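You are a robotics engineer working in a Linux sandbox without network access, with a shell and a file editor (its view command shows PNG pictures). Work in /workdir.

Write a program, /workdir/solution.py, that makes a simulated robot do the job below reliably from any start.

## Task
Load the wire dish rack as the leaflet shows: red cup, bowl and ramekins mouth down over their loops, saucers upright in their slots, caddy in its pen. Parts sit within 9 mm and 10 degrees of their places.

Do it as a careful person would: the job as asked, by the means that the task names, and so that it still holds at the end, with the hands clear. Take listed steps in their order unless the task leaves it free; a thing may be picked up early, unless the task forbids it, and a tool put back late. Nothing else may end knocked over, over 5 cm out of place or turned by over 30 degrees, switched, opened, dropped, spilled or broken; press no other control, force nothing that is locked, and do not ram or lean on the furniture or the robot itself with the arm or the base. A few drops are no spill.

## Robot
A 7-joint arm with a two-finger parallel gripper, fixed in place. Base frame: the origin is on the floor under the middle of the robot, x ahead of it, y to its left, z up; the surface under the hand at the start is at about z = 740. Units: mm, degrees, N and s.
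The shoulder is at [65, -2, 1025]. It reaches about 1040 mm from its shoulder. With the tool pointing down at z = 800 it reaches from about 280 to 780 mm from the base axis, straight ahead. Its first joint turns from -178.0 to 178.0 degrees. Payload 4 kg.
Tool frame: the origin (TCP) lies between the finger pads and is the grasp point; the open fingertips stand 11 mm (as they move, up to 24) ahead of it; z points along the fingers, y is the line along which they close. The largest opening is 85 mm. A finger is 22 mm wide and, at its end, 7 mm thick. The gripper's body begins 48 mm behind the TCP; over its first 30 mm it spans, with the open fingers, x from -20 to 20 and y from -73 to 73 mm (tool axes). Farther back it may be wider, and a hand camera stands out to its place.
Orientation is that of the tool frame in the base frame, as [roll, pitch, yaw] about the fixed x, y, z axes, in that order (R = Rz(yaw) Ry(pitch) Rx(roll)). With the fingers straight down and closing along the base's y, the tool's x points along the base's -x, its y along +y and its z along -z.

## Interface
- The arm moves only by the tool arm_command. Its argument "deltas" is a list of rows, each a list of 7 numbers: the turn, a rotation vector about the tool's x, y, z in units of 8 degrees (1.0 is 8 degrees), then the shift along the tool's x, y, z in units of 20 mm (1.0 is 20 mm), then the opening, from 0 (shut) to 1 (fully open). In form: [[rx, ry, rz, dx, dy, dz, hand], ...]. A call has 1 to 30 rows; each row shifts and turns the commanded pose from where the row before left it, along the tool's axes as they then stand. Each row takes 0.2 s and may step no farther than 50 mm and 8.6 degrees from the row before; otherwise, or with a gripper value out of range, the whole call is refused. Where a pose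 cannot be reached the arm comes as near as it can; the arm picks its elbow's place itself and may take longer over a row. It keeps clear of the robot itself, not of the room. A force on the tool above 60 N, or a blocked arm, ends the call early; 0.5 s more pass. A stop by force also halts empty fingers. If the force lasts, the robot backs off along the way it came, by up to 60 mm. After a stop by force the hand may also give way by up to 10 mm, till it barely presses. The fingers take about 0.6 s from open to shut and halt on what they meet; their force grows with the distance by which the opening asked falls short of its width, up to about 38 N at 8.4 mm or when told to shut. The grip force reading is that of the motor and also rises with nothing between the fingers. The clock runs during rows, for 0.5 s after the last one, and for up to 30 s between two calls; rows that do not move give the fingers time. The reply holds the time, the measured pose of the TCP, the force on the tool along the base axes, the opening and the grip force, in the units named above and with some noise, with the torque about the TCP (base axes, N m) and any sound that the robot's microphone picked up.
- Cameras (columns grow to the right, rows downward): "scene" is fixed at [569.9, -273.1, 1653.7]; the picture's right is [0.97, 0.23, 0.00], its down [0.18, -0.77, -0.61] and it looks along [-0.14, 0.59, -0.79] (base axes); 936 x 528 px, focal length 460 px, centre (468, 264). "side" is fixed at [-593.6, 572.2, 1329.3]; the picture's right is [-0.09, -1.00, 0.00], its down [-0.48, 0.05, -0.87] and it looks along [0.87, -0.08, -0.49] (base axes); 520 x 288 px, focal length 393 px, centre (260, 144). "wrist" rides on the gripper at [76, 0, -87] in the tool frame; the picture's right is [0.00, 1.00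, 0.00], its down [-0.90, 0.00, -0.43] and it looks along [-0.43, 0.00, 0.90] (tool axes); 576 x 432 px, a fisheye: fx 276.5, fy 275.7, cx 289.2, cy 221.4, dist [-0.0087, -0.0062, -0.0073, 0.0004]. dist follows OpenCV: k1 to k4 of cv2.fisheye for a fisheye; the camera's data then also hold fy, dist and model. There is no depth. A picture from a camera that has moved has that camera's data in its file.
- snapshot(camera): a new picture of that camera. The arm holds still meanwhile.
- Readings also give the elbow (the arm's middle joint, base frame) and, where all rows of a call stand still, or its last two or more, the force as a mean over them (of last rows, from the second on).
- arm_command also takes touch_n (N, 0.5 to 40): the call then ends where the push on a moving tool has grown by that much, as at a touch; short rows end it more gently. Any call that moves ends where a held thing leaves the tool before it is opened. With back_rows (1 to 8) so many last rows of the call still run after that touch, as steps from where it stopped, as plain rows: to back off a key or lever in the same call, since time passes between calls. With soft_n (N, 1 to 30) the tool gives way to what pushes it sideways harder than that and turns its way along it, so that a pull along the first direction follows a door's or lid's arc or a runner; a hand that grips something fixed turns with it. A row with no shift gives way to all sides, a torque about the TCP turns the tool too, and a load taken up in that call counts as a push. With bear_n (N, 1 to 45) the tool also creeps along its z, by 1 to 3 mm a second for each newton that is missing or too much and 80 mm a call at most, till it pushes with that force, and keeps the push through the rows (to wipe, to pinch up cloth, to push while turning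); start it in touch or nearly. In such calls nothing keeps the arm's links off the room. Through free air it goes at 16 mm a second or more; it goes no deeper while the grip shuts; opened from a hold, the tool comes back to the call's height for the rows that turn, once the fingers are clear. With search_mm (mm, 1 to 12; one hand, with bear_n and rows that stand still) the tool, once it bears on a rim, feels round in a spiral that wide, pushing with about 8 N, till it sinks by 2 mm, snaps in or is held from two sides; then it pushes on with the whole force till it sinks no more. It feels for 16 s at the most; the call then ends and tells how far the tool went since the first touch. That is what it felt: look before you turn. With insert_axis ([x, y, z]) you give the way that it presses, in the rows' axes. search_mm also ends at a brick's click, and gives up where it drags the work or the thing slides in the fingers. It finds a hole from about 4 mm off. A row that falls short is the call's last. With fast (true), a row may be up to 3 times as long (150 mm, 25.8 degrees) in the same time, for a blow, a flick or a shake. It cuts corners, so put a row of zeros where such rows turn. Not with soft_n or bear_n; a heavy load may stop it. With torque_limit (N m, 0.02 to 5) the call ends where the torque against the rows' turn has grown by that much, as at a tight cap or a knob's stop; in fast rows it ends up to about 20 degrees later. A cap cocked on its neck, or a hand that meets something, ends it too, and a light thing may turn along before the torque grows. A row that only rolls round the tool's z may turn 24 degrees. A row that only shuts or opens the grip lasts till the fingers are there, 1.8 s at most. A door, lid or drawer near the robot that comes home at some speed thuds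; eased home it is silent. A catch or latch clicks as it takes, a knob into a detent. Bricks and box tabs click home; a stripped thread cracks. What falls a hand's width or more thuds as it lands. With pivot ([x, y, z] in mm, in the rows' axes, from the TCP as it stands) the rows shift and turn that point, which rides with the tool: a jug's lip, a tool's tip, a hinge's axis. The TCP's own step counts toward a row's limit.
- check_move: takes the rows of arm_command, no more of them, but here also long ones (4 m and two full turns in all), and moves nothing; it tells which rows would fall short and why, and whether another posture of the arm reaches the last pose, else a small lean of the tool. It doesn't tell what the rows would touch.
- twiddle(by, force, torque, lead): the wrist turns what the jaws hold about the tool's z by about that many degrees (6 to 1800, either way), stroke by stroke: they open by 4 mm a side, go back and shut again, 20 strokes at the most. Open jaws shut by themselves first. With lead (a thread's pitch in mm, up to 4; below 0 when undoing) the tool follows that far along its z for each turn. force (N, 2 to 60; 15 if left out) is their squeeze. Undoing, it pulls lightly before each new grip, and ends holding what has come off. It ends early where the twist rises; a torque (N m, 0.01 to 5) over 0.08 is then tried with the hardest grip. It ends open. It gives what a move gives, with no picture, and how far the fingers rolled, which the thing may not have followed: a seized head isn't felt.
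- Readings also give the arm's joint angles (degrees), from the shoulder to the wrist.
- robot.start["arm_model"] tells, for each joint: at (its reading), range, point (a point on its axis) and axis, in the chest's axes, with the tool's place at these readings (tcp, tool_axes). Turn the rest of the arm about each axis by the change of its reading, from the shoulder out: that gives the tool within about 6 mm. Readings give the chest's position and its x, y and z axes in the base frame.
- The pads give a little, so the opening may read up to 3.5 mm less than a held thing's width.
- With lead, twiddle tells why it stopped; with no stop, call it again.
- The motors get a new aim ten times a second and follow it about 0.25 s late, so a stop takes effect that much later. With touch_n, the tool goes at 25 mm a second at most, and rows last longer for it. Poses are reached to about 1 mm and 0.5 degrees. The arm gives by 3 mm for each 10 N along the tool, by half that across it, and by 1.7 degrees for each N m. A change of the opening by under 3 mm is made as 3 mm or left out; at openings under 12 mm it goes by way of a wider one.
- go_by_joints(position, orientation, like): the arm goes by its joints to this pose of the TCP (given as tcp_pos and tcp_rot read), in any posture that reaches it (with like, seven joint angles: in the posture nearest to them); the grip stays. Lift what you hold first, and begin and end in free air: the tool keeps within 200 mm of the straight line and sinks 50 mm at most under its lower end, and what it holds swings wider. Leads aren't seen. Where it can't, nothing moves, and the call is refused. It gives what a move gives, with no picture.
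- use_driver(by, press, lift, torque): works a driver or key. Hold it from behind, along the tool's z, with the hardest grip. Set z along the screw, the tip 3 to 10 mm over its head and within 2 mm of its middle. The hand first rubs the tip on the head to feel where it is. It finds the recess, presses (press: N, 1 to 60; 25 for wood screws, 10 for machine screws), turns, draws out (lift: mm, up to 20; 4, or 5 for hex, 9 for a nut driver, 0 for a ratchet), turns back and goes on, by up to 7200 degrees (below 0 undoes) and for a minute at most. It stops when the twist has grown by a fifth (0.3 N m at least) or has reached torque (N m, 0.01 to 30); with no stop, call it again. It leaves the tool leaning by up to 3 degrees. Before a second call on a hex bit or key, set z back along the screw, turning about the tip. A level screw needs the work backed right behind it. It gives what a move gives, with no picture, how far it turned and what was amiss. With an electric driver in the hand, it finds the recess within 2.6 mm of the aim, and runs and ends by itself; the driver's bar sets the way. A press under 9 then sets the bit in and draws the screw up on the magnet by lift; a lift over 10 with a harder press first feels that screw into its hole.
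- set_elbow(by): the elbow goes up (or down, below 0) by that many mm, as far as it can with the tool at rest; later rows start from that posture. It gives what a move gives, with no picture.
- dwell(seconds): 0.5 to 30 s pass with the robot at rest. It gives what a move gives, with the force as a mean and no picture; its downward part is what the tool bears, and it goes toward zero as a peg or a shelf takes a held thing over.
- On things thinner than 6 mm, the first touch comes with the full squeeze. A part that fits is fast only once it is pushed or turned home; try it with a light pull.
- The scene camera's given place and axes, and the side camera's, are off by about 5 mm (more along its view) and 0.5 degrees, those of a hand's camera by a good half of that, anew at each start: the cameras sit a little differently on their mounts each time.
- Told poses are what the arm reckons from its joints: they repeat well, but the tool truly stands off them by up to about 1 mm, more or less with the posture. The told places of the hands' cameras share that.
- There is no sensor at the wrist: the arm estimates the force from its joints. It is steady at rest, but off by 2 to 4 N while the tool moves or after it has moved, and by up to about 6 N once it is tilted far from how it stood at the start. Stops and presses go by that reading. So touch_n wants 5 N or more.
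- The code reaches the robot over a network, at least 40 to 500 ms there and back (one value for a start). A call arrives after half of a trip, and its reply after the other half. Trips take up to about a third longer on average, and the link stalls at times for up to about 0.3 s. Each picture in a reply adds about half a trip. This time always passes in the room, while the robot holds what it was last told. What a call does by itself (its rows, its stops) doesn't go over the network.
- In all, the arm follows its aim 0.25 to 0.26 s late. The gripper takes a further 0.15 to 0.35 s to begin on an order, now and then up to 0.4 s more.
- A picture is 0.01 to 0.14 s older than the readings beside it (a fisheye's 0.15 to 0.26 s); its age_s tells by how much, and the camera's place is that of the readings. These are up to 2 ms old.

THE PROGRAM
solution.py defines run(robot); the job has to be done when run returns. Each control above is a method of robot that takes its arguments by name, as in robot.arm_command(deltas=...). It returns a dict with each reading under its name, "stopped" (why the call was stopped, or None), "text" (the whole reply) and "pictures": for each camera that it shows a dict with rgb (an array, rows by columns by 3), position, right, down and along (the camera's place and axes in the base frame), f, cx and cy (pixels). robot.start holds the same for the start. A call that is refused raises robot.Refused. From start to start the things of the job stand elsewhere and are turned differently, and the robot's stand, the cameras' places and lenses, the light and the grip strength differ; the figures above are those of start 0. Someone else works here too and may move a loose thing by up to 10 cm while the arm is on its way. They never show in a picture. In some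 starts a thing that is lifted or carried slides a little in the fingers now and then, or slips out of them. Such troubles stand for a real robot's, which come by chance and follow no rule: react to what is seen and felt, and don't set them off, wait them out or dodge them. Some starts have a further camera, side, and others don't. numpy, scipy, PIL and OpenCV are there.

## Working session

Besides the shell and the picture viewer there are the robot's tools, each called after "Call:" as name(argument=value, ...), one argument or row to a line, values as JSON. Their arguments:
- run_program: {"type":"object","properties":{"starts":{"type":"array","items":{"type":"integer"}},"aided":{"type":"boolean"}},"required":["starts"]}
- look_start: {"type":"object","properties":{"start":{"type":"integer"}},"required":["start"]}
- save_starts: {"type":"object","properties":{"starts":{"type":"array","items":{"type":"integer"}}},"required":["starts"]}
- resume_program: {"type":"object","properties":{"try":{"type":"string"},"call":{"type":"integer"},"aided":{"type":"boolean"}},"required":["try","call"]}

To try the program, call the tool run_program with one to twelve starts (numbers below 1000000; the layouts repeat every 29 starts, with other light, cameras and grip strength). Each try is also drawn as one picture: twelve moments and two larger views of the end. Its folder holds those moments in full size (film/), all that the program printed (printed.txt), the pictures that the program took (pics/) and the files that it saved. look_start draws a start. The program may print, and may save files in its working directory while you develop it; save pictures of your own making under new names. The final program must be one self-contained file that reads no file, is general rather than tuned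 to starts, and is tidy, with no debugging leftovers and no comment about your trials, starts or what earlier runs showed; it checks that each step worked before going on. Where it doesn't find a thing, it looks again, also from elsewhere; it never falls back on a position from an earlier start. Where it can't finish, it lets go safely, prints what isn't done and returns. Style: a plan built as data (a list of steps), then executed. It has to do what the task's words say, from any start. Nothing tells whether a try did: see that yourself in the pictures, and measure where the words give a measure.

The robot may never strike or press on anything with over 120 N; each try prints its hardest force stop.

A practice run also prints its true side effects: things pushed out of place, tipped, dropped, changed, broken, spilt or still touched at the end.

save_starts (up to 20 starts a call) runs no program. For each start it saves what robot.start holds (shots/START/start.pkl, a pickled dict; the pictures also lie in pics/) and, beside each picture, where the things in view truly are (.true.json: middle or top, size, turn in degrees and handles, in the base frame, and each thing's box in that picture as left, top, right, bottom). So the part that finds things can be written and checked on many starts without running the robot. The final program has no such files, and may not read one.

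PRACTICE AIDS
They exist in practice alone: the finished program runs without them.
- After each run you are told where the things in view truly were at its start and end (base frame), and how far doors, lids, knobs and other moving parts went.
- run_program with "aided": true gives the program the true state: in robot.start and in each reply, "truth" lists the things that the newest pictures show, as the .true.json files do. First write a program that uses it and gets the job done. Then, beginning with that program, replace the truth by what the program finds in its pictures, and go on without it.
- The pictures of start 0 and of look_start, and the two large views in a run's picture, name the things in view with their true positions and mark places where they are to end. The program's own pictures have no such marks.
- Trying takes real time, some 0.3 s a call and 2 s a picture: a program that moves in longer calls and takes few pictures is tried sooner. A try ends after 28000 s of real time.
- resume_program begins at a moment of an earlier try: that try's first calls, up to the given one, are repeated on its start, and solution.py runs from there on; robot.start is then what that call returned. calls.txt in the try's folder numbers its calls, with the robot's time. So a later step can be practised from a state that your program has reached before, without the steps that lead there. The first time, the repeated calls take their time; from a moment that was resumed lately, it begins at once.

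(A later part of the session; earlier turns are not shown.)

```bash
cd /workdir; cat src/50_plan.py src/60_arm.py; cat dev/ex3.py; cat devlib.py
```

```text
# ---------------------------------------------------------------- motion planning

class Trouble(Exception):
    """A move or a check went wrong."""


def carried(T, balls):
    return np.concatenate([apply(T, balls[:, :3]), np.broadcast_to(balls[:, 3:], T.shape[:-2] + (len(balls), 1))], axis=-1)


def load_balls(shape, grip):
    """A held thing as balls in the tool's axes; grip is the tool's pose in the thing's axes."""
    return np.c_[apply(inverse(grip), shape.hull), np.ones(len(shape.hull))]


def gaps(balls, things, cap=50.0):
    """How far each ball is from the nearest thing, up to cap."""
    flat = balls.reshape(-1, 4)
    out = np.full(len(flat), cap)
    for thing in things:
        hull = apply(thing.T, thing.shape.hull)
        near = np.flatnonzero(flat[:, 2] - flat[:, 3] < hull[:, 2].max() + cap)
        for k in (0, 1):
            c, r = flat[near, k], flat[near, 3] + cap
            near = near[(c + r > hull[:, k].min()) & (c - r < hull[:, k].max())]
        out[near] = np.minimum(out[near], thing.shape.distance(apply(inverse(thing.T), flat[near, :3])) - flat[near, 3])
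    return out.reshape(balls.shape[:-1])


@dataclass
class Option:
    """One way to do something: straight tool moves, given in the axes of any of several sites."""

    path: list
    opening: float
    sites: np.ndarray
    costs: np.ndarray
    extra: np.ndarray = field(default_factory=lambda: np.zeros((0, 4)))
    tag: object = None


@dataclass
class Choice:
    option: Option
    site: np.ndarray
    route: list
    cost: float


class Planner:
    """Picks among options the one that keeps clear of things and well within the joints' ranges."""

    def __init__(self, chain):
        self.chain = chain
        x, y, z = chain.hub
        self.body = [Thing(Block((x - 55, y - 55, TABLE_Z), (x + 55, y + 55, z + 55)), np.eye(4))]

    def choose(self, options, things, q_now, hand, passing=(), least=4.0, wanted=20.0):
        """The best option and site with a route to its first pose, or None.

        hand holds the balls that ride with the tool on that route, which also avoids the things in passing.
        """
        found = []
        for option in options:
            path = np.concatenate([option.path[0][None]] + [between(a, b, 25, 10) for a, b in zip(option.path, option.path[1:])])
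            reach = np.linalg.norm(apply(option.sites, self.chain.wrist(path)) - self.chain.hub, axis=2)
            costs = option.costs + np.maximum(0, 330 - reach.min(1)) / 60 + np.maximum(0, reach.max(1) - 660) / 50
            order = [k for k in np.argsort(costs) if reach[k].min() > 255 and reach[k].max() < 728]
            swept = np.vstack([carried(path, hand_balls(option.opening)).reshape(-1, 4), option.extra])
            swept = swept[np.unique(np.round(swept / [3, 3, 3, 1] / np.maximum(1, swept[:, 3:] / 6)), axis=0, return_index=True)[1]]
            kept = []
            for k in range(0, len(order), 100):
                some = np.array(order[k:k + 100])
                gap = gaps(carried(option.sites[some], swept), things + self.body, wanted).min(1)
                kept += [(costs[i] + 4 * (1 - g / wanted) ** 2, i) for i, g in zip(some, gap) if g >= least]
                if len(kept) > 200:
                    break
            if kept:
                costs, some = map(np.array, zip(*sorted(kept)[:150]))
                found += self.track(option, path, some, costs, things, q_now)
        for cost, option, site, q in sorted(found, key=lambda f: f[0])[:25]:
            route = self.route(q_now, q, hand, things + list(passing))
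            if route is not None:
                return Choice(option, site, route, cost)
        return None

    def track(self, option, path, some, costs, things, q_now):
        """Follows the path at each site from several postures; returns those that get through."""
        swivels = np.radians([0, 25, -25])
        sites, swivel = np.repeat(option.sites[some], len(swivels), axis=0), np.tile(swivels, len(some))
        first, miss = self.chain.postures(sites @ path[0], swivel)
        q, room, gap = first, np.full(len(first), 180.0), np.full(len(first), 50.0)
        for T in path:
            q, off = self.chain.solve(q, sites @ T, 2)
            miss, room = np.maximum(miss, off), np.minimum(room, self.chain.room(q))
            gap = np.minimum(gap, gaps(self.chain.link_balls(self.chain.forward(q)[2]), things).min(1))
        costs = (np.repeat(costs, len(swivels)) + 4 * np.maximum(0, 1 - room / 25) ** 2 + abs(swivel)
                 + 0.35 * abs(first - q_now).max(1) + (50 - gap) / 25)
        return [(costs[k], option, sites[k], first[k]) for k in np.flatnonzero((miss < 2) & (room > 4) & (gap > 15))]

    def route(self, q0, q1, hand, things):
        """Postures to go through by the joints, as low as keeps clear of things, or None."""
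        ends = np.array([q0, q1])
        T = self.chain.forward(ends)[0]
        for height in (0, 130, 170, 220, 280, 350):
            raised = T.copy()
            lowest = (carried(T, hand) @ [0, 0, 1, -1]).min(1) - TABLE_Z
            raised[:, 2, 3] += np.maximum(0, height - lowest)
            high, miss = self.chain.solve(ends, raised, 6)
            high = np.clip(high, self.chain.low + 0.07, self.chain.high - 0.07)
            stops = [q0] + [q for q, low in zip(high, lowest) if height > low + 10] + [q1]
            if miss.max() < 80 and all(self.clear(a, b, hand, things) for a, b in zip(stops, stops[1:])):
                return [q for a, b in zip(stops, stops[1:]) for q in self.split(a, b)]
        return None

    def clear(self, q0, q1, hand, things):
        count = 3 + int(np.degrees(abs(q1 - q0).max()) / 2)
        T, _, points = self.chain.forward(np.linspace(q0, q1, count))
        balls = carried(T, hand)
        gap = np.minimum(gaps(balls, things + self.body, 30), balls[..., 2] - balls[..., 3] - TABLE_Z).min(1)
        gap = np.minimum(gap, gaps(self.chain.link_balls(points), things, 30).min(1))
        return bool((gap >= np.minimum(25, np.linspace(gap[0], gap[-1], count)) - 3).all())

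    def split(self, q0, q1):
        """Cuts a joint move into pieces on which the tool keeps near its straight line."""
        p = self.chain.forward(np.linspace(q0, q1, 13))[0][:, :3, 3]
        if np.linalg.norm(p - np.linspace(p[0], p[-1], 13), axis=1).max() < 150 and p[:, 2].min() > p[[0, -1], 2].min() - 30:
            return [q1]
        return self.split(q0, (q0 + q1) / 2) + self.split((q0 + q1) / 2, q1)


# ---------------------------------------------------------------- the robot

class Arm:
    """The robot's controls in terms of poses, with its last readings and its cameras."""

    def __init__(self, robot):
        self.robot = robot
        self.chain = Chain(robot.start)
        self.cameras = {name: Camera(name == 'wrist') for name in robot.start['pictures']}
        self.asked = 1.0
        self.note(robot.start)

    def note(self, reply):
        self.T, self.q = tool_pose(reply), np.radians(reply['joint angles'])
        self.opening, self.force = reply['gripper_width'], np.array(reply['ft_force'])
        return reply['stopped']

    def view(self, name, picture):
        balls = carried(self.T, hand_balls(np.clip(self.opening, 0, 85)))
        if name != 'wrist':
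            points = self.chain.forward(self.q[None])[2]
            links = [np.linspace(points[0, a], points[0, b], 10) for a, b in ((1, 3), (3, 5))]
            links.append(np.linspace([*self.chain.hub[:2], TABLE_Z], self.chain.hub, 8))
            balls = np.vstack([balls, np.c_[np.vstack(links), np.full(28, 56.0)]])
        return View(picture, self.cameras[name], balls)

    def look(self, name='wrist'):
        return self.view(name, self.robot.snapshot(camera=name)['pictures'][name])

    def travel(self, route):
        for q in route:
            T = self.chain.forward(q[None])[0][0]
            try:
                stopped = self.note(self.robot.go_by_joints(
                    position=T[:3, 3].tolist(), like=np.degrees(q).tolist(),
                    orientation=Rotation.from_matrix(T[:3, :3]).as_euler('xyz', degrees=True).tolist()))
            except self.robot.Refused as refusal:
                raise Trouble(f'the arm refused to go: {refusal}')
            if stopped:
                raise Trouble(f'the arm stopped on its way: {stopped}')

    def move(self, *poses, mm=30.0, degrees=6.0, opening=None, **limits):
        """Straight moves through the poses; returns why they ended early, or None."""
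        if opening is not None:
            self.asked = float(np.clip(opening / 85, 0, 1))
        rows, last = [], self.T
        for goal in poses:
            for T in between(last, goal, mm, degrees):
                step = np.r_[np.degrees(rotvec(last, T)) / 8, (inverse(last) @ T)[:3, 3] / 20, self.asked]
                rows.append(step.tolist())
                last = T
        for k in range(0, len(rows), 30):
            stopped = self.note(self.robot.arm_command(deltas=rows[k:k + 30], **limits))
            if stopped:
                return stopped
        if np.linalg.norm(self.T[:3, 3] - last[:3, 3]) > 8 or np.linalg.norm(rotvec(self.T, last)) > 0.07:
            return 'the arm fell short of the pose'
        return None

    def fingers(self, *openings):
        """Sets the opening, through several in turn if given."""
        rows = [[0.0] * 6 + [float(np.clip(w / 85, 0, 1))] for w in openings]
        self.asked = rows[-1][6]
        return self.note(self.robot.arm_command(deltas=rows + rows[-1:]))


import pickle, time
np.set_printoptions(precision=1,suppress=True,linewidth=170)
def across(height, slant, back, side=1):
    s,c=math.sin(math.radians(slant)),math.cos(math.radians(slant))
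    z=np.array([-s,0,-c]); x=side*np.array([-c,0,s])
    return pose(np.array([x,np.cross(z,x),z]).T,np.array([0,0,height])-back*z)
def pinch(r,h,slope,back,side=1,off=0):
    s,c=math.sin(math.radians(slope)),math.cos(math.radians(slope))
    z=np.array([-c,0,-s]); x=side*Y
    return pose(np.array([x,np.cross(z,x),z]).T,np.array([r,0,h])-back*z+off*np.array([-s,0,c]))
def rest(shape,how):
    if how=='up': R=np.eye(4)
    elif how=='down': R=turn(Y,180)
    else:
        (r0,h0),(r1,h1)=shape.profile[1],shape.profile[-2]
        R=turn(Y,math.degrees(math.atan2(r1-r0,h1-h0))-90)
    P=apply(R,shape.hull)
    return shift(-(P[:,0].max()+P[:,0].min())/2,0,-P[:,2].min())@R
def raised(T,h): return shift(0,0,h)@T
def desc(T): return f'{T[:3,3]} axis {T[:3,2]*100}'
def run(robot):
    arm=Arm(robot); pl=Planner(arm.chain); log=[]
    kinds={'wire dish rack':RACK,'red cup':CUP,'red bowl':BOWL,'red ramekin':RAMEKIN,'red saucer':SAUCER,'spoon caddy':CADDY,'rack leaflet':Block((-210,-97,0),(210,97,265))}
    things=[Thing(kinds[t['name']],shift(*t['centre'][:2],740)@turn(Z,t['yaw'])) for t in robot.start['truth']]
    things.append(Thing(Block((600,400,740),(950,600,860)),np.eye(4)))
    def get(shape,k=0): return [t for t in things if t.shape is shape][k]
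    def look(tag,shape=None,cam='wrist'):
        r=robot.snapshot(camera=cam); v=arm.view(cam,r['pictures'][cam])
        log.append((tag,cam,r['pictures'][cam],arm.T,arm.opening))
        pickle.dump(log,open('log.pkl','wb'))
        if shape: print('   truth',tag,[(t['centre'],t['tilt']) for t in r['truth'] if t['name'].endswith(shape.name)])
        return v
    def st(tag,res=None): print(tag,res,'w',arm.opening,'F',arm.force,'q',np.degrees(arm.q),'p',arm.T[:3,3])
    def mv(tag,*poses,**kw):
        q=arm.q[None]; last=arm.T
        for g in poses:
            for T in between(last,g,25,10): q,_=arm.chain.solve(q,T,2)
            last=g
        st(tag,arm.move(*poses,**kw)); print('      q-pred',np.degrees(arm.q-q[0]),'err',(arm.T[:3,3]-last[:3,3]))
    def inhand(part,G,tag):
        v=look(tag,part.shape); T0=arm.T@inverse(G)
        T,s,vis=fit(part.shape,T0,[v],[8,3,8,.08,.3,.08],about=arm.T,reaches=(15,10,6,4,3,2,2))
        d=inverse(arm.T)@T; d0=inverse(G)
        print('   inhand',tag,'sup',round(s,2),round(vis,2),'mid shift',(apply(d,np.array([[0,0,part.shape.height/2]]))-apply(d0,np.array([[0,0,part.shape.height/2]])))[0],'turn',np.degrees(np.cross(d0[:3,2],d[:3,2])),'world',desc(T))
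        return inverse(T)@arm.T
    def refit(part,tag,lying=False):
        v=look(tag,part.shape); T,s,vis=fit(part.shape,part.T,[v],[15,15,1,0,0,.3 if lying else 0])
        print('   refit',tag,round(s,2),round(vis,2),T[:3,3]-part.T[:3,3],angle(T[:3,2],part.T[:3,2])); part.T=T
    spins=np.array([turn(Z,a) for a in range(0,360,10)])
    def pick(part,Gs,opening,sites=None):
        others=[t for t in things if t is not part]
        base=pose(None,part.T[:3,3]); loc=inverse(base)@part.T
        S=base@spins if sites is None else base[None]
        t=time.time()
        ch=pl.choose([Option([loc@G@shift(0,0,-80),loc@G,raised(loc@G,60)],opening,S,np.zeros(len(S)),tag=G) for G in Gs],others,arm.q,hand_balls(85),[part])
        print('plan pick',time.time()-t,ch.cost,len(ch.route)); G=ch.option.tag
        part.T=ch.site@loc
        arm.fingers(opening); arm.travel(ch.route); st('at pre'); print('      q-like',np.degrees(arm.q-ch.route[-1]))
        refit(part,'pre',sites is not None)
        mv('pre',part.T@G@shift(0,0,-30)); mv('in',part.T@G,touch_n=12)
        return shut(part)
    def shut(part):
        refit(part,'open',abs(part.T[2,2])<.7)
        st('shut',arm.fingers(0)); G=inverse(part.T)@arm.T
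        G=inhand(part,G,'shut')
        mv('lift',raised(arm.T,60),mm=15)
        return inhand(part,G,'lift')
    gx,gy=np.meshgrid(np.arange(330,800,40),np.arange(-550,450,40))
    def put(part,G,G0,how,opening,nxt,nopen,inplace=True):
        others=[t for t in things if t is not part]; O=rest(part.shape,how)
        P=np.c_[gx.ravel(),gy.ravel(),np.full(gx.size,740)]
        P=P[gaps(np.c_[P,np.zeros(len(P))]+[0,0,20,0],others,200)>part.shape.radius+55]
        S=np.array([shift(*p)@s for p in P for s in spins[::2]])
        c=np.linalg.norm(S[:,:2,3]-arm.T[:2,3],axis=1)/250
        A=O@G0; N=O@nxt
        path=[raised(A,40),A]+([N] if inplace else [A@shift(0,0,-60),N@shift(0,0,-80),N])+[raised(N,60)]
        t=time.time()
        ch=pl.choose([Option(path,max(opening,nopen),S,c,np.c_[apply(O,part.shape.hull),np.full(len(part.shape.hull),20)])],others,arm.q,np.vstack([hand_balls(arm.opening),load_balls(part.shape,G)]))
        print('plan put',time.time()-t,ch.cost,len(ch.route),ch.site[:3,3],heading(ch.site[:3,0]))
        arm.travel(ch.route); st('above'); print('      q-like',np.degrees(arm.q-ch.route[-1]))
        G=inhand(part,G,'above'); look('above',cam='scene')
        goal=ch.site@O; now=arm.T@inverse(G)
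        T=swing(now[:3,2],goal[:3,2])@now; T[:3,3]=goal[:3,3]
        mv('near',raised(T@G,8),mm=15); mv('down',raised(T@G,-.5),mm=3,touch_n=8)
        G=inhand(part,G,'down'); part.T=goal
        st('open',arm.fingers(arm.opening+6,opening))
        refit(part,'released',how=='side'); robot.dwell(seconds=2); refit(part,'later',how=='side')
        if not inplace:
            mv('back',arm.T@shift(0,0,-60)); robot.dwell(seconds=2); refit(part,'away',how=='side'); look('away',cam='scene')
            return pick(part,[nxt],nopen,sites=1 if how=='side' else None)
        mv('swing',part.T@nxt,opening=nopen); look('swung',cam='scene')
        return shut(part)
    def flip(part,As,op,B,C,op2,inplace=True):
        G=pick(part,As,op)
        G0=min(As,key=lambda A:np.linalg.norm(rotvec(A,G)))
        G=put(part,G,G0,'side',op,B,op2,inplace)
        G=put(part,G,B,'down',op2,C,op2)
        mv('set',raised(arm.T,-52),mm=15); mv('set',raised(arm.T,-8),mm=3,touch_n=8); part.T=arm.T@inverse(G)
        st('open',arm.fingers(op2)); mv('up',raised(arm.T,70))
    try:
        s=get(SAUCER,0); base=pose(None,s.T[:3,3])
        T=pose(turn(Y,-48)[:3,:3]@np.diag([1,-1,-1.]),(-35,0,62)); T=pose(across(0,48,0,-1)[:3,:3],(95,0,32))
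        ch=pl.choose([Option([raised(T,60),T],85,base@spins,np.zeros(36))],things,arm.q,hand_balls(85))
        arm.travel(ch.route); mv('low',ch.site@T); look('saucer low'); mv('up',raised(arm.T,60))
    except Exception as e: print('saucer look',repr(e))
    flip(get(RAMEKIN,0),[across(27,48,6)],76,across(16,138,6),across(6,180,0),76)
    flip(get(CUP),[across(124,45,3)],85,across(22,135,3),across(10,180,0),85)
    flip(get(BOWL),[pinch(61.5,88,62,0,s) for s in (1,-1)],28,across(12,128,8),across(-2,180,0),85,False)
import glob, json, pickle, sys, os
from PIL import Image
exec(''.join(open(f).read() for f in sorted(glob.glob('/workdir/src/*.py'))))
np.set_printoptions(precision=2,suppress=True,linewidth=160)
CAM=pose(Rotation.from_matrix(np.array([[0,1,0],[-0.9026,0,-0.4304],[-0.4304,0,0.9026]]).T).as_matrix(),[76,0,-87])
def loadpic(path):
    c=json.load(open(path.replace('.png','.json')))
    for k in ('position','right','down','along'): c[k]=np.array(c[k],float)
    c['rgb']=np.array(Image.open(path).convert('RGB')); return c
def wview(path,cam,opening=85):
    c=loadpic(path); T=pose(np.array([c['right'],c['down'],c['along']]).T,c['position'])@inverse(CAM)
    b=hand_balls(opening); b[:,:3]=apply(T,b[:,:3])
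    v=View(c,cam,b if cam.on_hand else np.zeros((0,4))); v.tool=T; return v
def draw(v,things,S=2,mask=True,crop=None):
    im=v.raw.copy()
    if mask: im[v.open<.5]=im[v.open<.5]*[1,1,0]+[0,0,90]
    im=cv2.resize(im,None,fx=S,fy=S,interpolation=cv2.INTER_CUBIC)
    for shape,T in things:
        P,N=shape.contour(apply(inverse(T),v.eye[None])[0])
        for u in v.project(apply(T,P)):
            if abs(u).max()<5000: cv2.circle(im,(int((u[0]+.5)*S),int((u[1]+.5)*S)),1,(0,255,0),-1)
    if crop: im=im[crop[1]*S:crop[3]*S,crop[0]*S:crop[2]*S]
    return im
def grid(ims,cols,out='v/a.png'):
    h=max(i.shape[0] for i in ims); w=max(i.shape[1] for i in ims)
    W=np.zeros((h*((len(ims)+cols-1)//cols),w*cols,3),np.uint8)
    for k,i in enumerate(ims): W[k//cols*h:k//cols*h+i.shape[0],k%cols*w:k%cols*w+i.shape[1]]=i
    Image.fromarray(W).save(out)
```

```bash
cd /workdir; cat runs/005_start12/printed.txt | cut -c1-220; ls runs/005_start12 runs/005_start12/pics
```

```text
low None w 85.1 F [-0.9 -0.5  1.6] q [-87.5  68.    0.7  62.2 -42.4  80.4 -43.1] p [ 284.4 -516.3  771.8]
      q-pred [ 0.1 -0.1  0.2  0.2 -0.2 -0.2  0.1] err [-0.3 -0.8 -0.2]
up None w 85.1 F [-0.4  0.5  2.2] q [-87.3  62.2   1.1  62.8 -42.   84.1 -46.6] p [ 284.3 -516.4  831.3]
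      q-pred [ 0.1 -0.2  0.2  0.3 -0.1 -0.3  0. ] err [-0.1 -0.1 -0.5]
plan pick 0.05014228820800781 1.2054787982378543 4
at pre None w 75.9 F [0.9 0.2 2.6] q [  44.9   55.2    3.2   82.8   26.2   82.8 -153.2] p [433.8 152.6 823.9]
      q-like [ 1.9  0.   3.2  0.1 -1.9 -0.9  1.7]
   truth pre [([425.0, 89.0, 761.0], 0), ([370.0, 221.0, 761.0], 0)]
   refit pre 0.99 1.0 [-1.2  0.8  3.5] 0.00011459665254114654
pre None w 75.9 F [0.1 2.7 1.7] q [  43.2   55.8    4.4   89.7   27.7   75.  -154.7] p [427.7 115.4 795.3]
      q-pred [ 0.2 -0.1  0.4  0.2 -0.1 -0.2  0.2] err [ 0.2 -0.9  0.7]
in None w 75.9 F [0.1 3.2 1.2] q [  41.3   57.     4.    92.8   29.2   70.9 -156.2] p [423.7  94.6 774.5]
      q-pred [-0.7 -0.  -1.  -0.1  0.4  0.5 -0.4] err [-0.7  0.4  0. ]
   truth open [([425.0, 89.0, 761.0], 0), ([370.0, 221.0, 761.0], 0)]
   refit open 1.0 0.96 [0.5 0.5 1.6] 0.00011459665254114654
shut None w 57.3 F [0.1 3.1 1. ] q [  41.3   56.9    4.    92.9   29.2   70.8 -156.2] p [423.6  94.4 774.7]
   truth shut [([423.0, 89.0, 761.0], 0), ([370.0, 221.0, 761.0], 0)]
   inhand shut sup 1.0 0.67 mid shift [0.5 1.7 0.4] turn [0.1 1.1 0.1] world [422.6  89.5 745.2] axis [ -0.1   2.  100. ]
lift None w 57.3 F [ 0.3  1.4 -0.2] q [  41.6   50.1    4.6   93.1   28.4   76.4 -152.6] p [424.3  95.1 835. ]
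      q-pred [ 0.4  0.   0.8 -0.1 -0.5 -0.1  0.5] err [0.7 0.7 0.3]
   truth lift [([423.0, 89.0, 821.0], 0), ([370.0, 221.0, 761.0], 0)]
   inhand lift sup 1.0 0.68 mid shift [-0.2  0.1  0.8] turn [0.1 0.3 0.1] world [423.1  89.7 804.7] axis [ -0.2   2.5 100. ]
plan put 0.07703804969787598 1.2987960405519081 4 [490.  90. 740.] 79.99999999991999
above None w 57.3 F [ 0.6 -0.6  2.8] q [-15.   40.7  -0.7 113.9 -56.7  45.  -37.5] p [488.6  80.9 812.3]
      q-like [-0.5  0.1 -0.7 -0.1  0.3 -0.4 -0.5]
   truth above [([491.0, 94.0, 805.0], 85), ([370.0, 221.0, 761.0], 0)]
   inhand above sup 0.9 0.68 mid shift [ 0.7 -0.1 -0.3] turn [0.  0.5 0. ] world [493.6 109.3 803.5] axis [-18.3 -97.5  12.8]
near None w 57.3 F [-0.9 -1.1  2.2] q [-17.8  46.1  -3.1 113.9 -60.4  43.  -30.2] p [488.4  82.1 781. ]
      q-pred [-0.2 -0.1 -0.2  0.4 -0.3 -0.4  0.6] err [-0.6 -0.  -0. ]
down None w 57.3 F [-1.1 -2.   5.2] q [-17.8  47.1  -3.4 113.7 -61.1  42.4 -29.4] p [489.5  82.5 774. ]
      q-pred [ 0.1 -0.3 -0.1  0.2 -0.2 -0.1  0.1] err [0.5 0.4 1.5]
   truth down [([492.0, 95.0, 767.0], 87), ([370.0, 221.0, 761.0], 0)]
   inhand down sup 0.59 0.68 mid shift [-0.5  0.2  0.6] turn [0.1 1.1 0.1] world [494.3 111.9 765.7] axis [-17.6 -97.8  11.2]
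open None w 75.9 F [-0.8 -1.9  2.2] q [-18.   47.5  -3.3 113.4 -60.8  42.8 -29.6] p [489.2  82.2 772.5]
   truth released [([491.0, 95.0, 767.0], 85), ([370.0, 221.0, 761.0], 0)]
   refit released 0.56 0.95 [ 3.5 -0.3  1. ] 5.012485995961908
   truth later [([491.0, 95.0, 767.0], 85), ([370.0, 221.0, 761.0], 0)]
   refit later 0.57 0.95 [ 0.7 -0.   0. ] 1.1847186261987848
swing None w 75.9 F [-0.2  0.8  2.3] q [  55.7   75.7   49.    69.9   -7.7   83.4 -124. ] p [494.9  99.5 772.3]
      q-pred [ 0.3  0.1  0.7  0.2 -0.5 -0.1  0.5] err [ 0.1 -0.4  0.9]
   truth open [([491.0, 95.0, 767.0], 85), ([370.0, 221.0, 761.0], 0)]
   refit open 1.0 1.0 [-3.3  6.7  2.3] 6.402437265067024
shut None w 56.8 F [-0.4  0.3  2.2] q [  55.6   75.8   48.9   69.8   -7.8   83.5 -124. ] p [495.2  99.9 771.8]
   truth shut [([492.0, 95.0, 767.0], 85), ([370.0, 221.0, 761.0], 0)]
   inhand shut sup 1.0 0.71 mid shift [ 0.4 -1.2 -0.7] turn [-1.7 -0.2  1.5] world [496.7 117.1 769.4] axis [-20.8 -97.4   8.8]
lift None w 56.8 F [-1.1  0.5  0.3] q [  56.3   70.3   50.8   70.5   -4.8   87.3 -121.4] p [495.1 100.  831.7]
      q-pred [-0.1  0.2 -0.1 -0.2  0.2  0.2  0.1] err [-0.1  0.1 -0.1]
   truth lift [([492.0, 95.0, 827.0], 85), ([370.0, 221.0, 761.0], 0)]
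   inhand lift sup 1.0 0.71 mid shift [-0.2 -0.2  0. ] turn [ 0.  -0.4 -0.1] world [496.8 117.3 829.2] axis [-20.5 -97.5   8.6]
plan put 0.0847163200378418 0.8014338158498698 4 [490. 170. 740.] 99.9999999999
above None w 55.9 F [-0.1  0.3  0.2] q [ -5.1  47.2  -0.3 102.2 -50.7  56.5 -36.4] p [490.7 166.  810.6]
      q-like [-0.3  0.1 -0.3 -0.1  0.3  0.1 -0.2]
   truth above [([489.0, 170.0, 805.0], 178), ([370.0, 221.0, 761.0], 0)]
   inhand above sup 0.98 0.69 mid shift [ 1.8 -0.5  0.3] turn [-1.3  0.8  1.2] world [488.7 165.7 826.4] axis [  4.2   0.2 -99.9]
near None w 54.7 F [-0.2 -1.1  1.8] q [ -4.4  52.3  -0.5 100.4 -51.3  55.  -35.9] p [491.5 170.6 774.5]
      q-pred [-0.  -0.1 -0.1  0.3 -0.1 -0.5  0.4] err [0.2 0.3 0.4]
down stopped in row 3: the force on the tool changed by as much as was asked; the commanded pose now lies on the row's line, as far along as the tool got w 54.7 F [-0.7 -0.9  2.4] q [ -4.4  52.5  -0.3  99.7 -50.9  55.8 -
      q-pred [ 0.1 -1.   0.3 -0.3  0.7  1.1 -1.2] err [ 0.7 -0.3  8.9]
   truth down [([490.0, 174.0, 761.0], 179), ([370.0, 221.0, 761.0], 0)]
   inhand down sup 0.95 0.76 mid shift [ 4.6 -0.4  5.3] turn [ 0.1  0.3 -0. ] world [490.7 170.  783.4] axis [  -0.2   -0.5 -100. ]
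open None w 76.4 F [-0.5 -0.6  1.4] q [ -4.4  52.5  -0.3  99.8 -50.9  55.8 -36.7] p [491.7 170.1 774.4]
   truth released []
   refit released 1.0 1.0 [ 0.6 -0.1  1.2] 0.00011459665254114654
   truth later []
   refit later 1.0 1.0 [-0. -0.  0.] 0.00011459665254114654
swing None w 76.4 F [-0.5 -0.2  0.9] q [ 38.1  42.9  25.6 103.8 -27.8  39.2 -76.7] p [490.  169.8 776.9]
      q-pred [ 0.1 -0.2  0.2  0.5 -0.5 -0.6  0.6] err [-0.5 -0.1 -0.3]
   truth open []
   refit open 1.0 1.0 [-0.8  1.4  3.4] 0.00011459665254114654
shut None w 54.1 F [-0.4 -0.6  1. ] q [ 38.2  42.9  25.6 103.8 -27.8  39.3 -76.7] p [489.5 169.8 777.2]
   truth shut [([489.0, 174.0, 761.0], 180), ([370.0, 221.0, 761.0], 0)]
   inhand shut sup 1.0 0.58 mid shift [ 0.9  1.  -1.3] turn [-0.3 -2.9  0. ] world [489.2 169.2 787.9] axis [ -1.3   4.8 -99.9]
lift None w 54.1 F [0.3 0.  0.3] q [ 40.7  37.1  29.4 101.1 -23.5  48.  -80.4] p [490.3 169.9 836.9]
      q-pred [-0.1  0.3 -0.1 -0.4  0.2  0.5 -0.3] err [ 0.8  0.1 -0.3]
   truth lift [([489.0, 174.0, 821.0], 180), ([370.0, 221.0, 761.0], 0)]
   inhand lift sup 1.0 0.56 mid shift [0.3 0.3 0.3] turn [ 0.1 -1.   0. ] world [489.9 168.6 847.3] axis [ -2.    6.3 -99.8]
set None w 54.1 F [ 1.  -0.2  1. ] q [ 38.6  42.3  26.2 103.2 -27.   40.8 -77.6] p [490.  170.  784.7]
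      q-pred [-0.  -0.  -0.1  0.   0.1 -0.1 -0.1] err [-0.3  0.1 -0.2]
set None w 54.1 F [0.6 0.4 3.7] q [ 38.3  43.1  25.7 103.4 -27.5  39.8 -77.2] p [490.2 170.6 777.3]
      q-pred [ 0.1 -0.   0.1 -0.   0.1  0.1 -0.1] err [0.2 0.6 0.6]
open None w 75.9 F [0.6 0.2 2.3] q [ 38.2  43.1  25.7 103.3 -27.5  39.8 -77.1] p [490.5 169.6 777.3]
up None w 75.9 F [ 0.2 -1.3  0.3] q [ 41.1  36.1  29.8 100.6 -22.7  49.3 -81.1] p [489.7 170.3 847. ]
      q-pred [ 0.  -0.  -0.2  0.1  0.1 -0.2 -0.2] err [-0.8  0.7 -0.3]
plan pick 0.033647775650024414 0.4047721777071549 2
at pre None w 85.1 F [-1.2 -0.1  1.2] q [  35.6   52.4   -1.6   64.    44.6   82.3 -119.7] p [631.3 160.7 923.1]
      q-like [-0.9  0.2 -1.6 -0.5  1.   0.9 -0.3]
   truth pre [([652.0, 106.0, 813.0], 0)]
   refit pre 1.0 1.0 [-0.9  1.5  2.9] 0.00011459029153797541
pre None w 85.1 F [ 0.4 -0.2  3. ] q [  33.2   53.3   -0.6   69.    46.    75.4 -121.7] p [642.7 130.1 889.7]
      q-pred [ 0.3 -0.2  0.3  0.6 -0.1 -0.8 -0.1] err [-0.1  0.8 -0.5]
in None w 85.1 F [-1.3  1.6  2.8] q [  31.5   54.8    0.3   70.1   46.5   72.7 -122. ] p [650.2 108.8 869. ]
      q-pred [ 0.1  0.2  0.3 -0.2 -0.3  0.2  0.4] err [-0.2 -0.7 -0. ]
   truth open [([652.0, 106.0, 813.0], 0)]
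   refit open 1.0 0.76 [ 0.3 -0.3  1.5] 0.00011459029153797541
shut None w 70.4 F [-1.6  1.7  2.5] q [  31.5   54.7    0.3   70.1   46.5   72.7 -122. ] p [650.2 109.3 869.4]
   truth shut [([652.0, 106.0, 813.0], 0)]
   inhand shut sup 0.98 0.73 mid shift [-1.4 -0.1 -2.5] turn [ 0.7 -2.8  0.7] world [650.4 113.6 745.4] axis [ 0.2 -5.2 99.9]
lift None w 70.4 F [-0.1  1.5 -0.6] q [  31.5   50.1    0.3   67.6   45.1   77.6 -116.7] p [650.  109.2 929.3]
      q-pred [ 0.2 -0.1  0.6  0.1 -0.5 -0.3  0.2] err [-0.2 -0.1 -0.1]
   truth lift [([652.0, 106.0, 873.0], 0)]
   inhand lift sup 0.98 0.73 mid shift [-0.5 -0.8 -0.1] turn [ 0.6 -0.2  0.7] world [651.7 115.  805. ] axis [-1.1 -6.2 99.8]
Traceback (most recent call last):
  File "solution.py", line 824, in run
    flip(get(CUP),[across(124,45,3)],85,across(22,135,3),across(10,180,0),85)
    ~~~~^^^^^^^^^^^^^^^^^^^^^^^^^^^^^^^^^^^^^^^^^^^^^^^^^^^^^^^^^^^^^^^^^^^^^
  File "solution.py", line 813, in flip
    G=put(part,G,G0,'side',op,B,op2,inplace)
  File "solution.py", line 796, in put
    print('plan put',time.time()-t,ch.cost,len(ch.route),ch.site[:3,3],heading(ch.site[:3,0]))
                                   ^^^^^^^
AttributeError: 'NoneType' object has no attribute 'cost'
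runs/005_start12:
calls.txt
film
film.png
log.pkl
pics
printed.txt
solution.py

runs/005_start12/pics:
000_scene.json
000_scene.png
000_side.json
000_side.png
000_wrist.json
000_wrist.png
004_wrist.json
004_wrist.png
013_wrist.json
013_wrist.png
016_wrist.json
016_wrist.png
019_wrist.json
019_wrist.png
021_wrist.json
021_wrist.png
027_wrist.json
027_wrist.png
028_scene.json
028_scene.png
031_wrist.json
031_wrist.png
033_wrist.json
033_wrist.png
036_wrist.json
036_wrist.png
038_scene.json
038_scene.png
039_wrist.json
039_wrist.png
041_wrist.json
041_wrist.png
043_wrist.json
043_wrist.png
050_wrist.json
050_wrist.png
051_scene.json
051_scene.png
054_wrist.json
054_wrist.png
056_wrist.json
056_wrist.png
059_wrist.json
059_wrist.png
061_scene.json
061_scene.png
062_wrist.json
062_wrist.png
064_wrist.json
064_wrist.png
066_wrist.json
066_wrist.png
077_wrist.json
077_wrist.png
080_wrist.json
080_wrist.png
082_wrist.json
082_wrist.png
085_wrist.json
085_wrist.png
```

View /workdir/runs/005_start12/film.png

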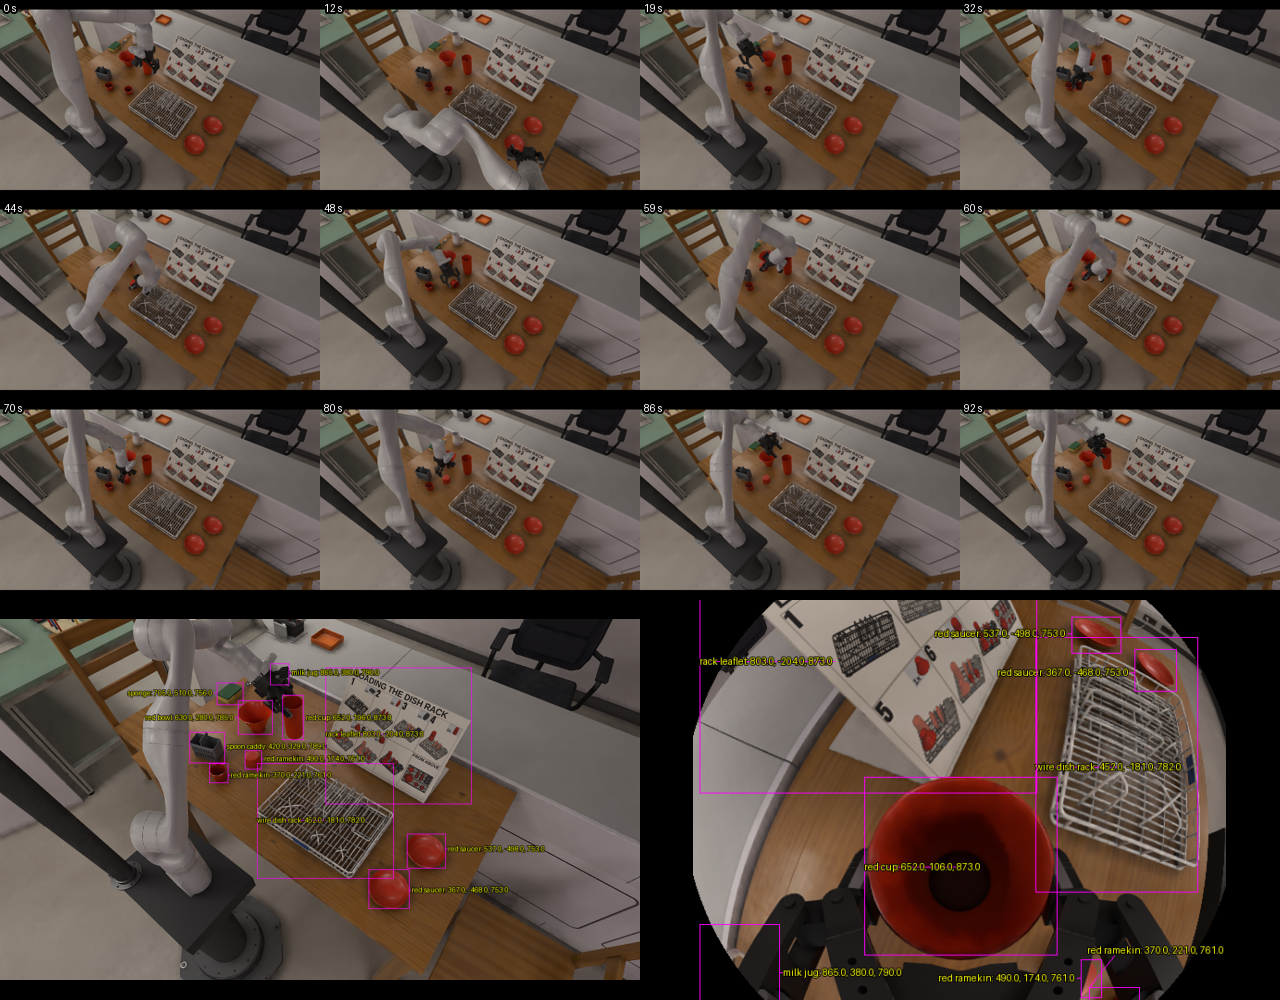

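View /workdir/runs/005_start12/pics/004_wrist.png

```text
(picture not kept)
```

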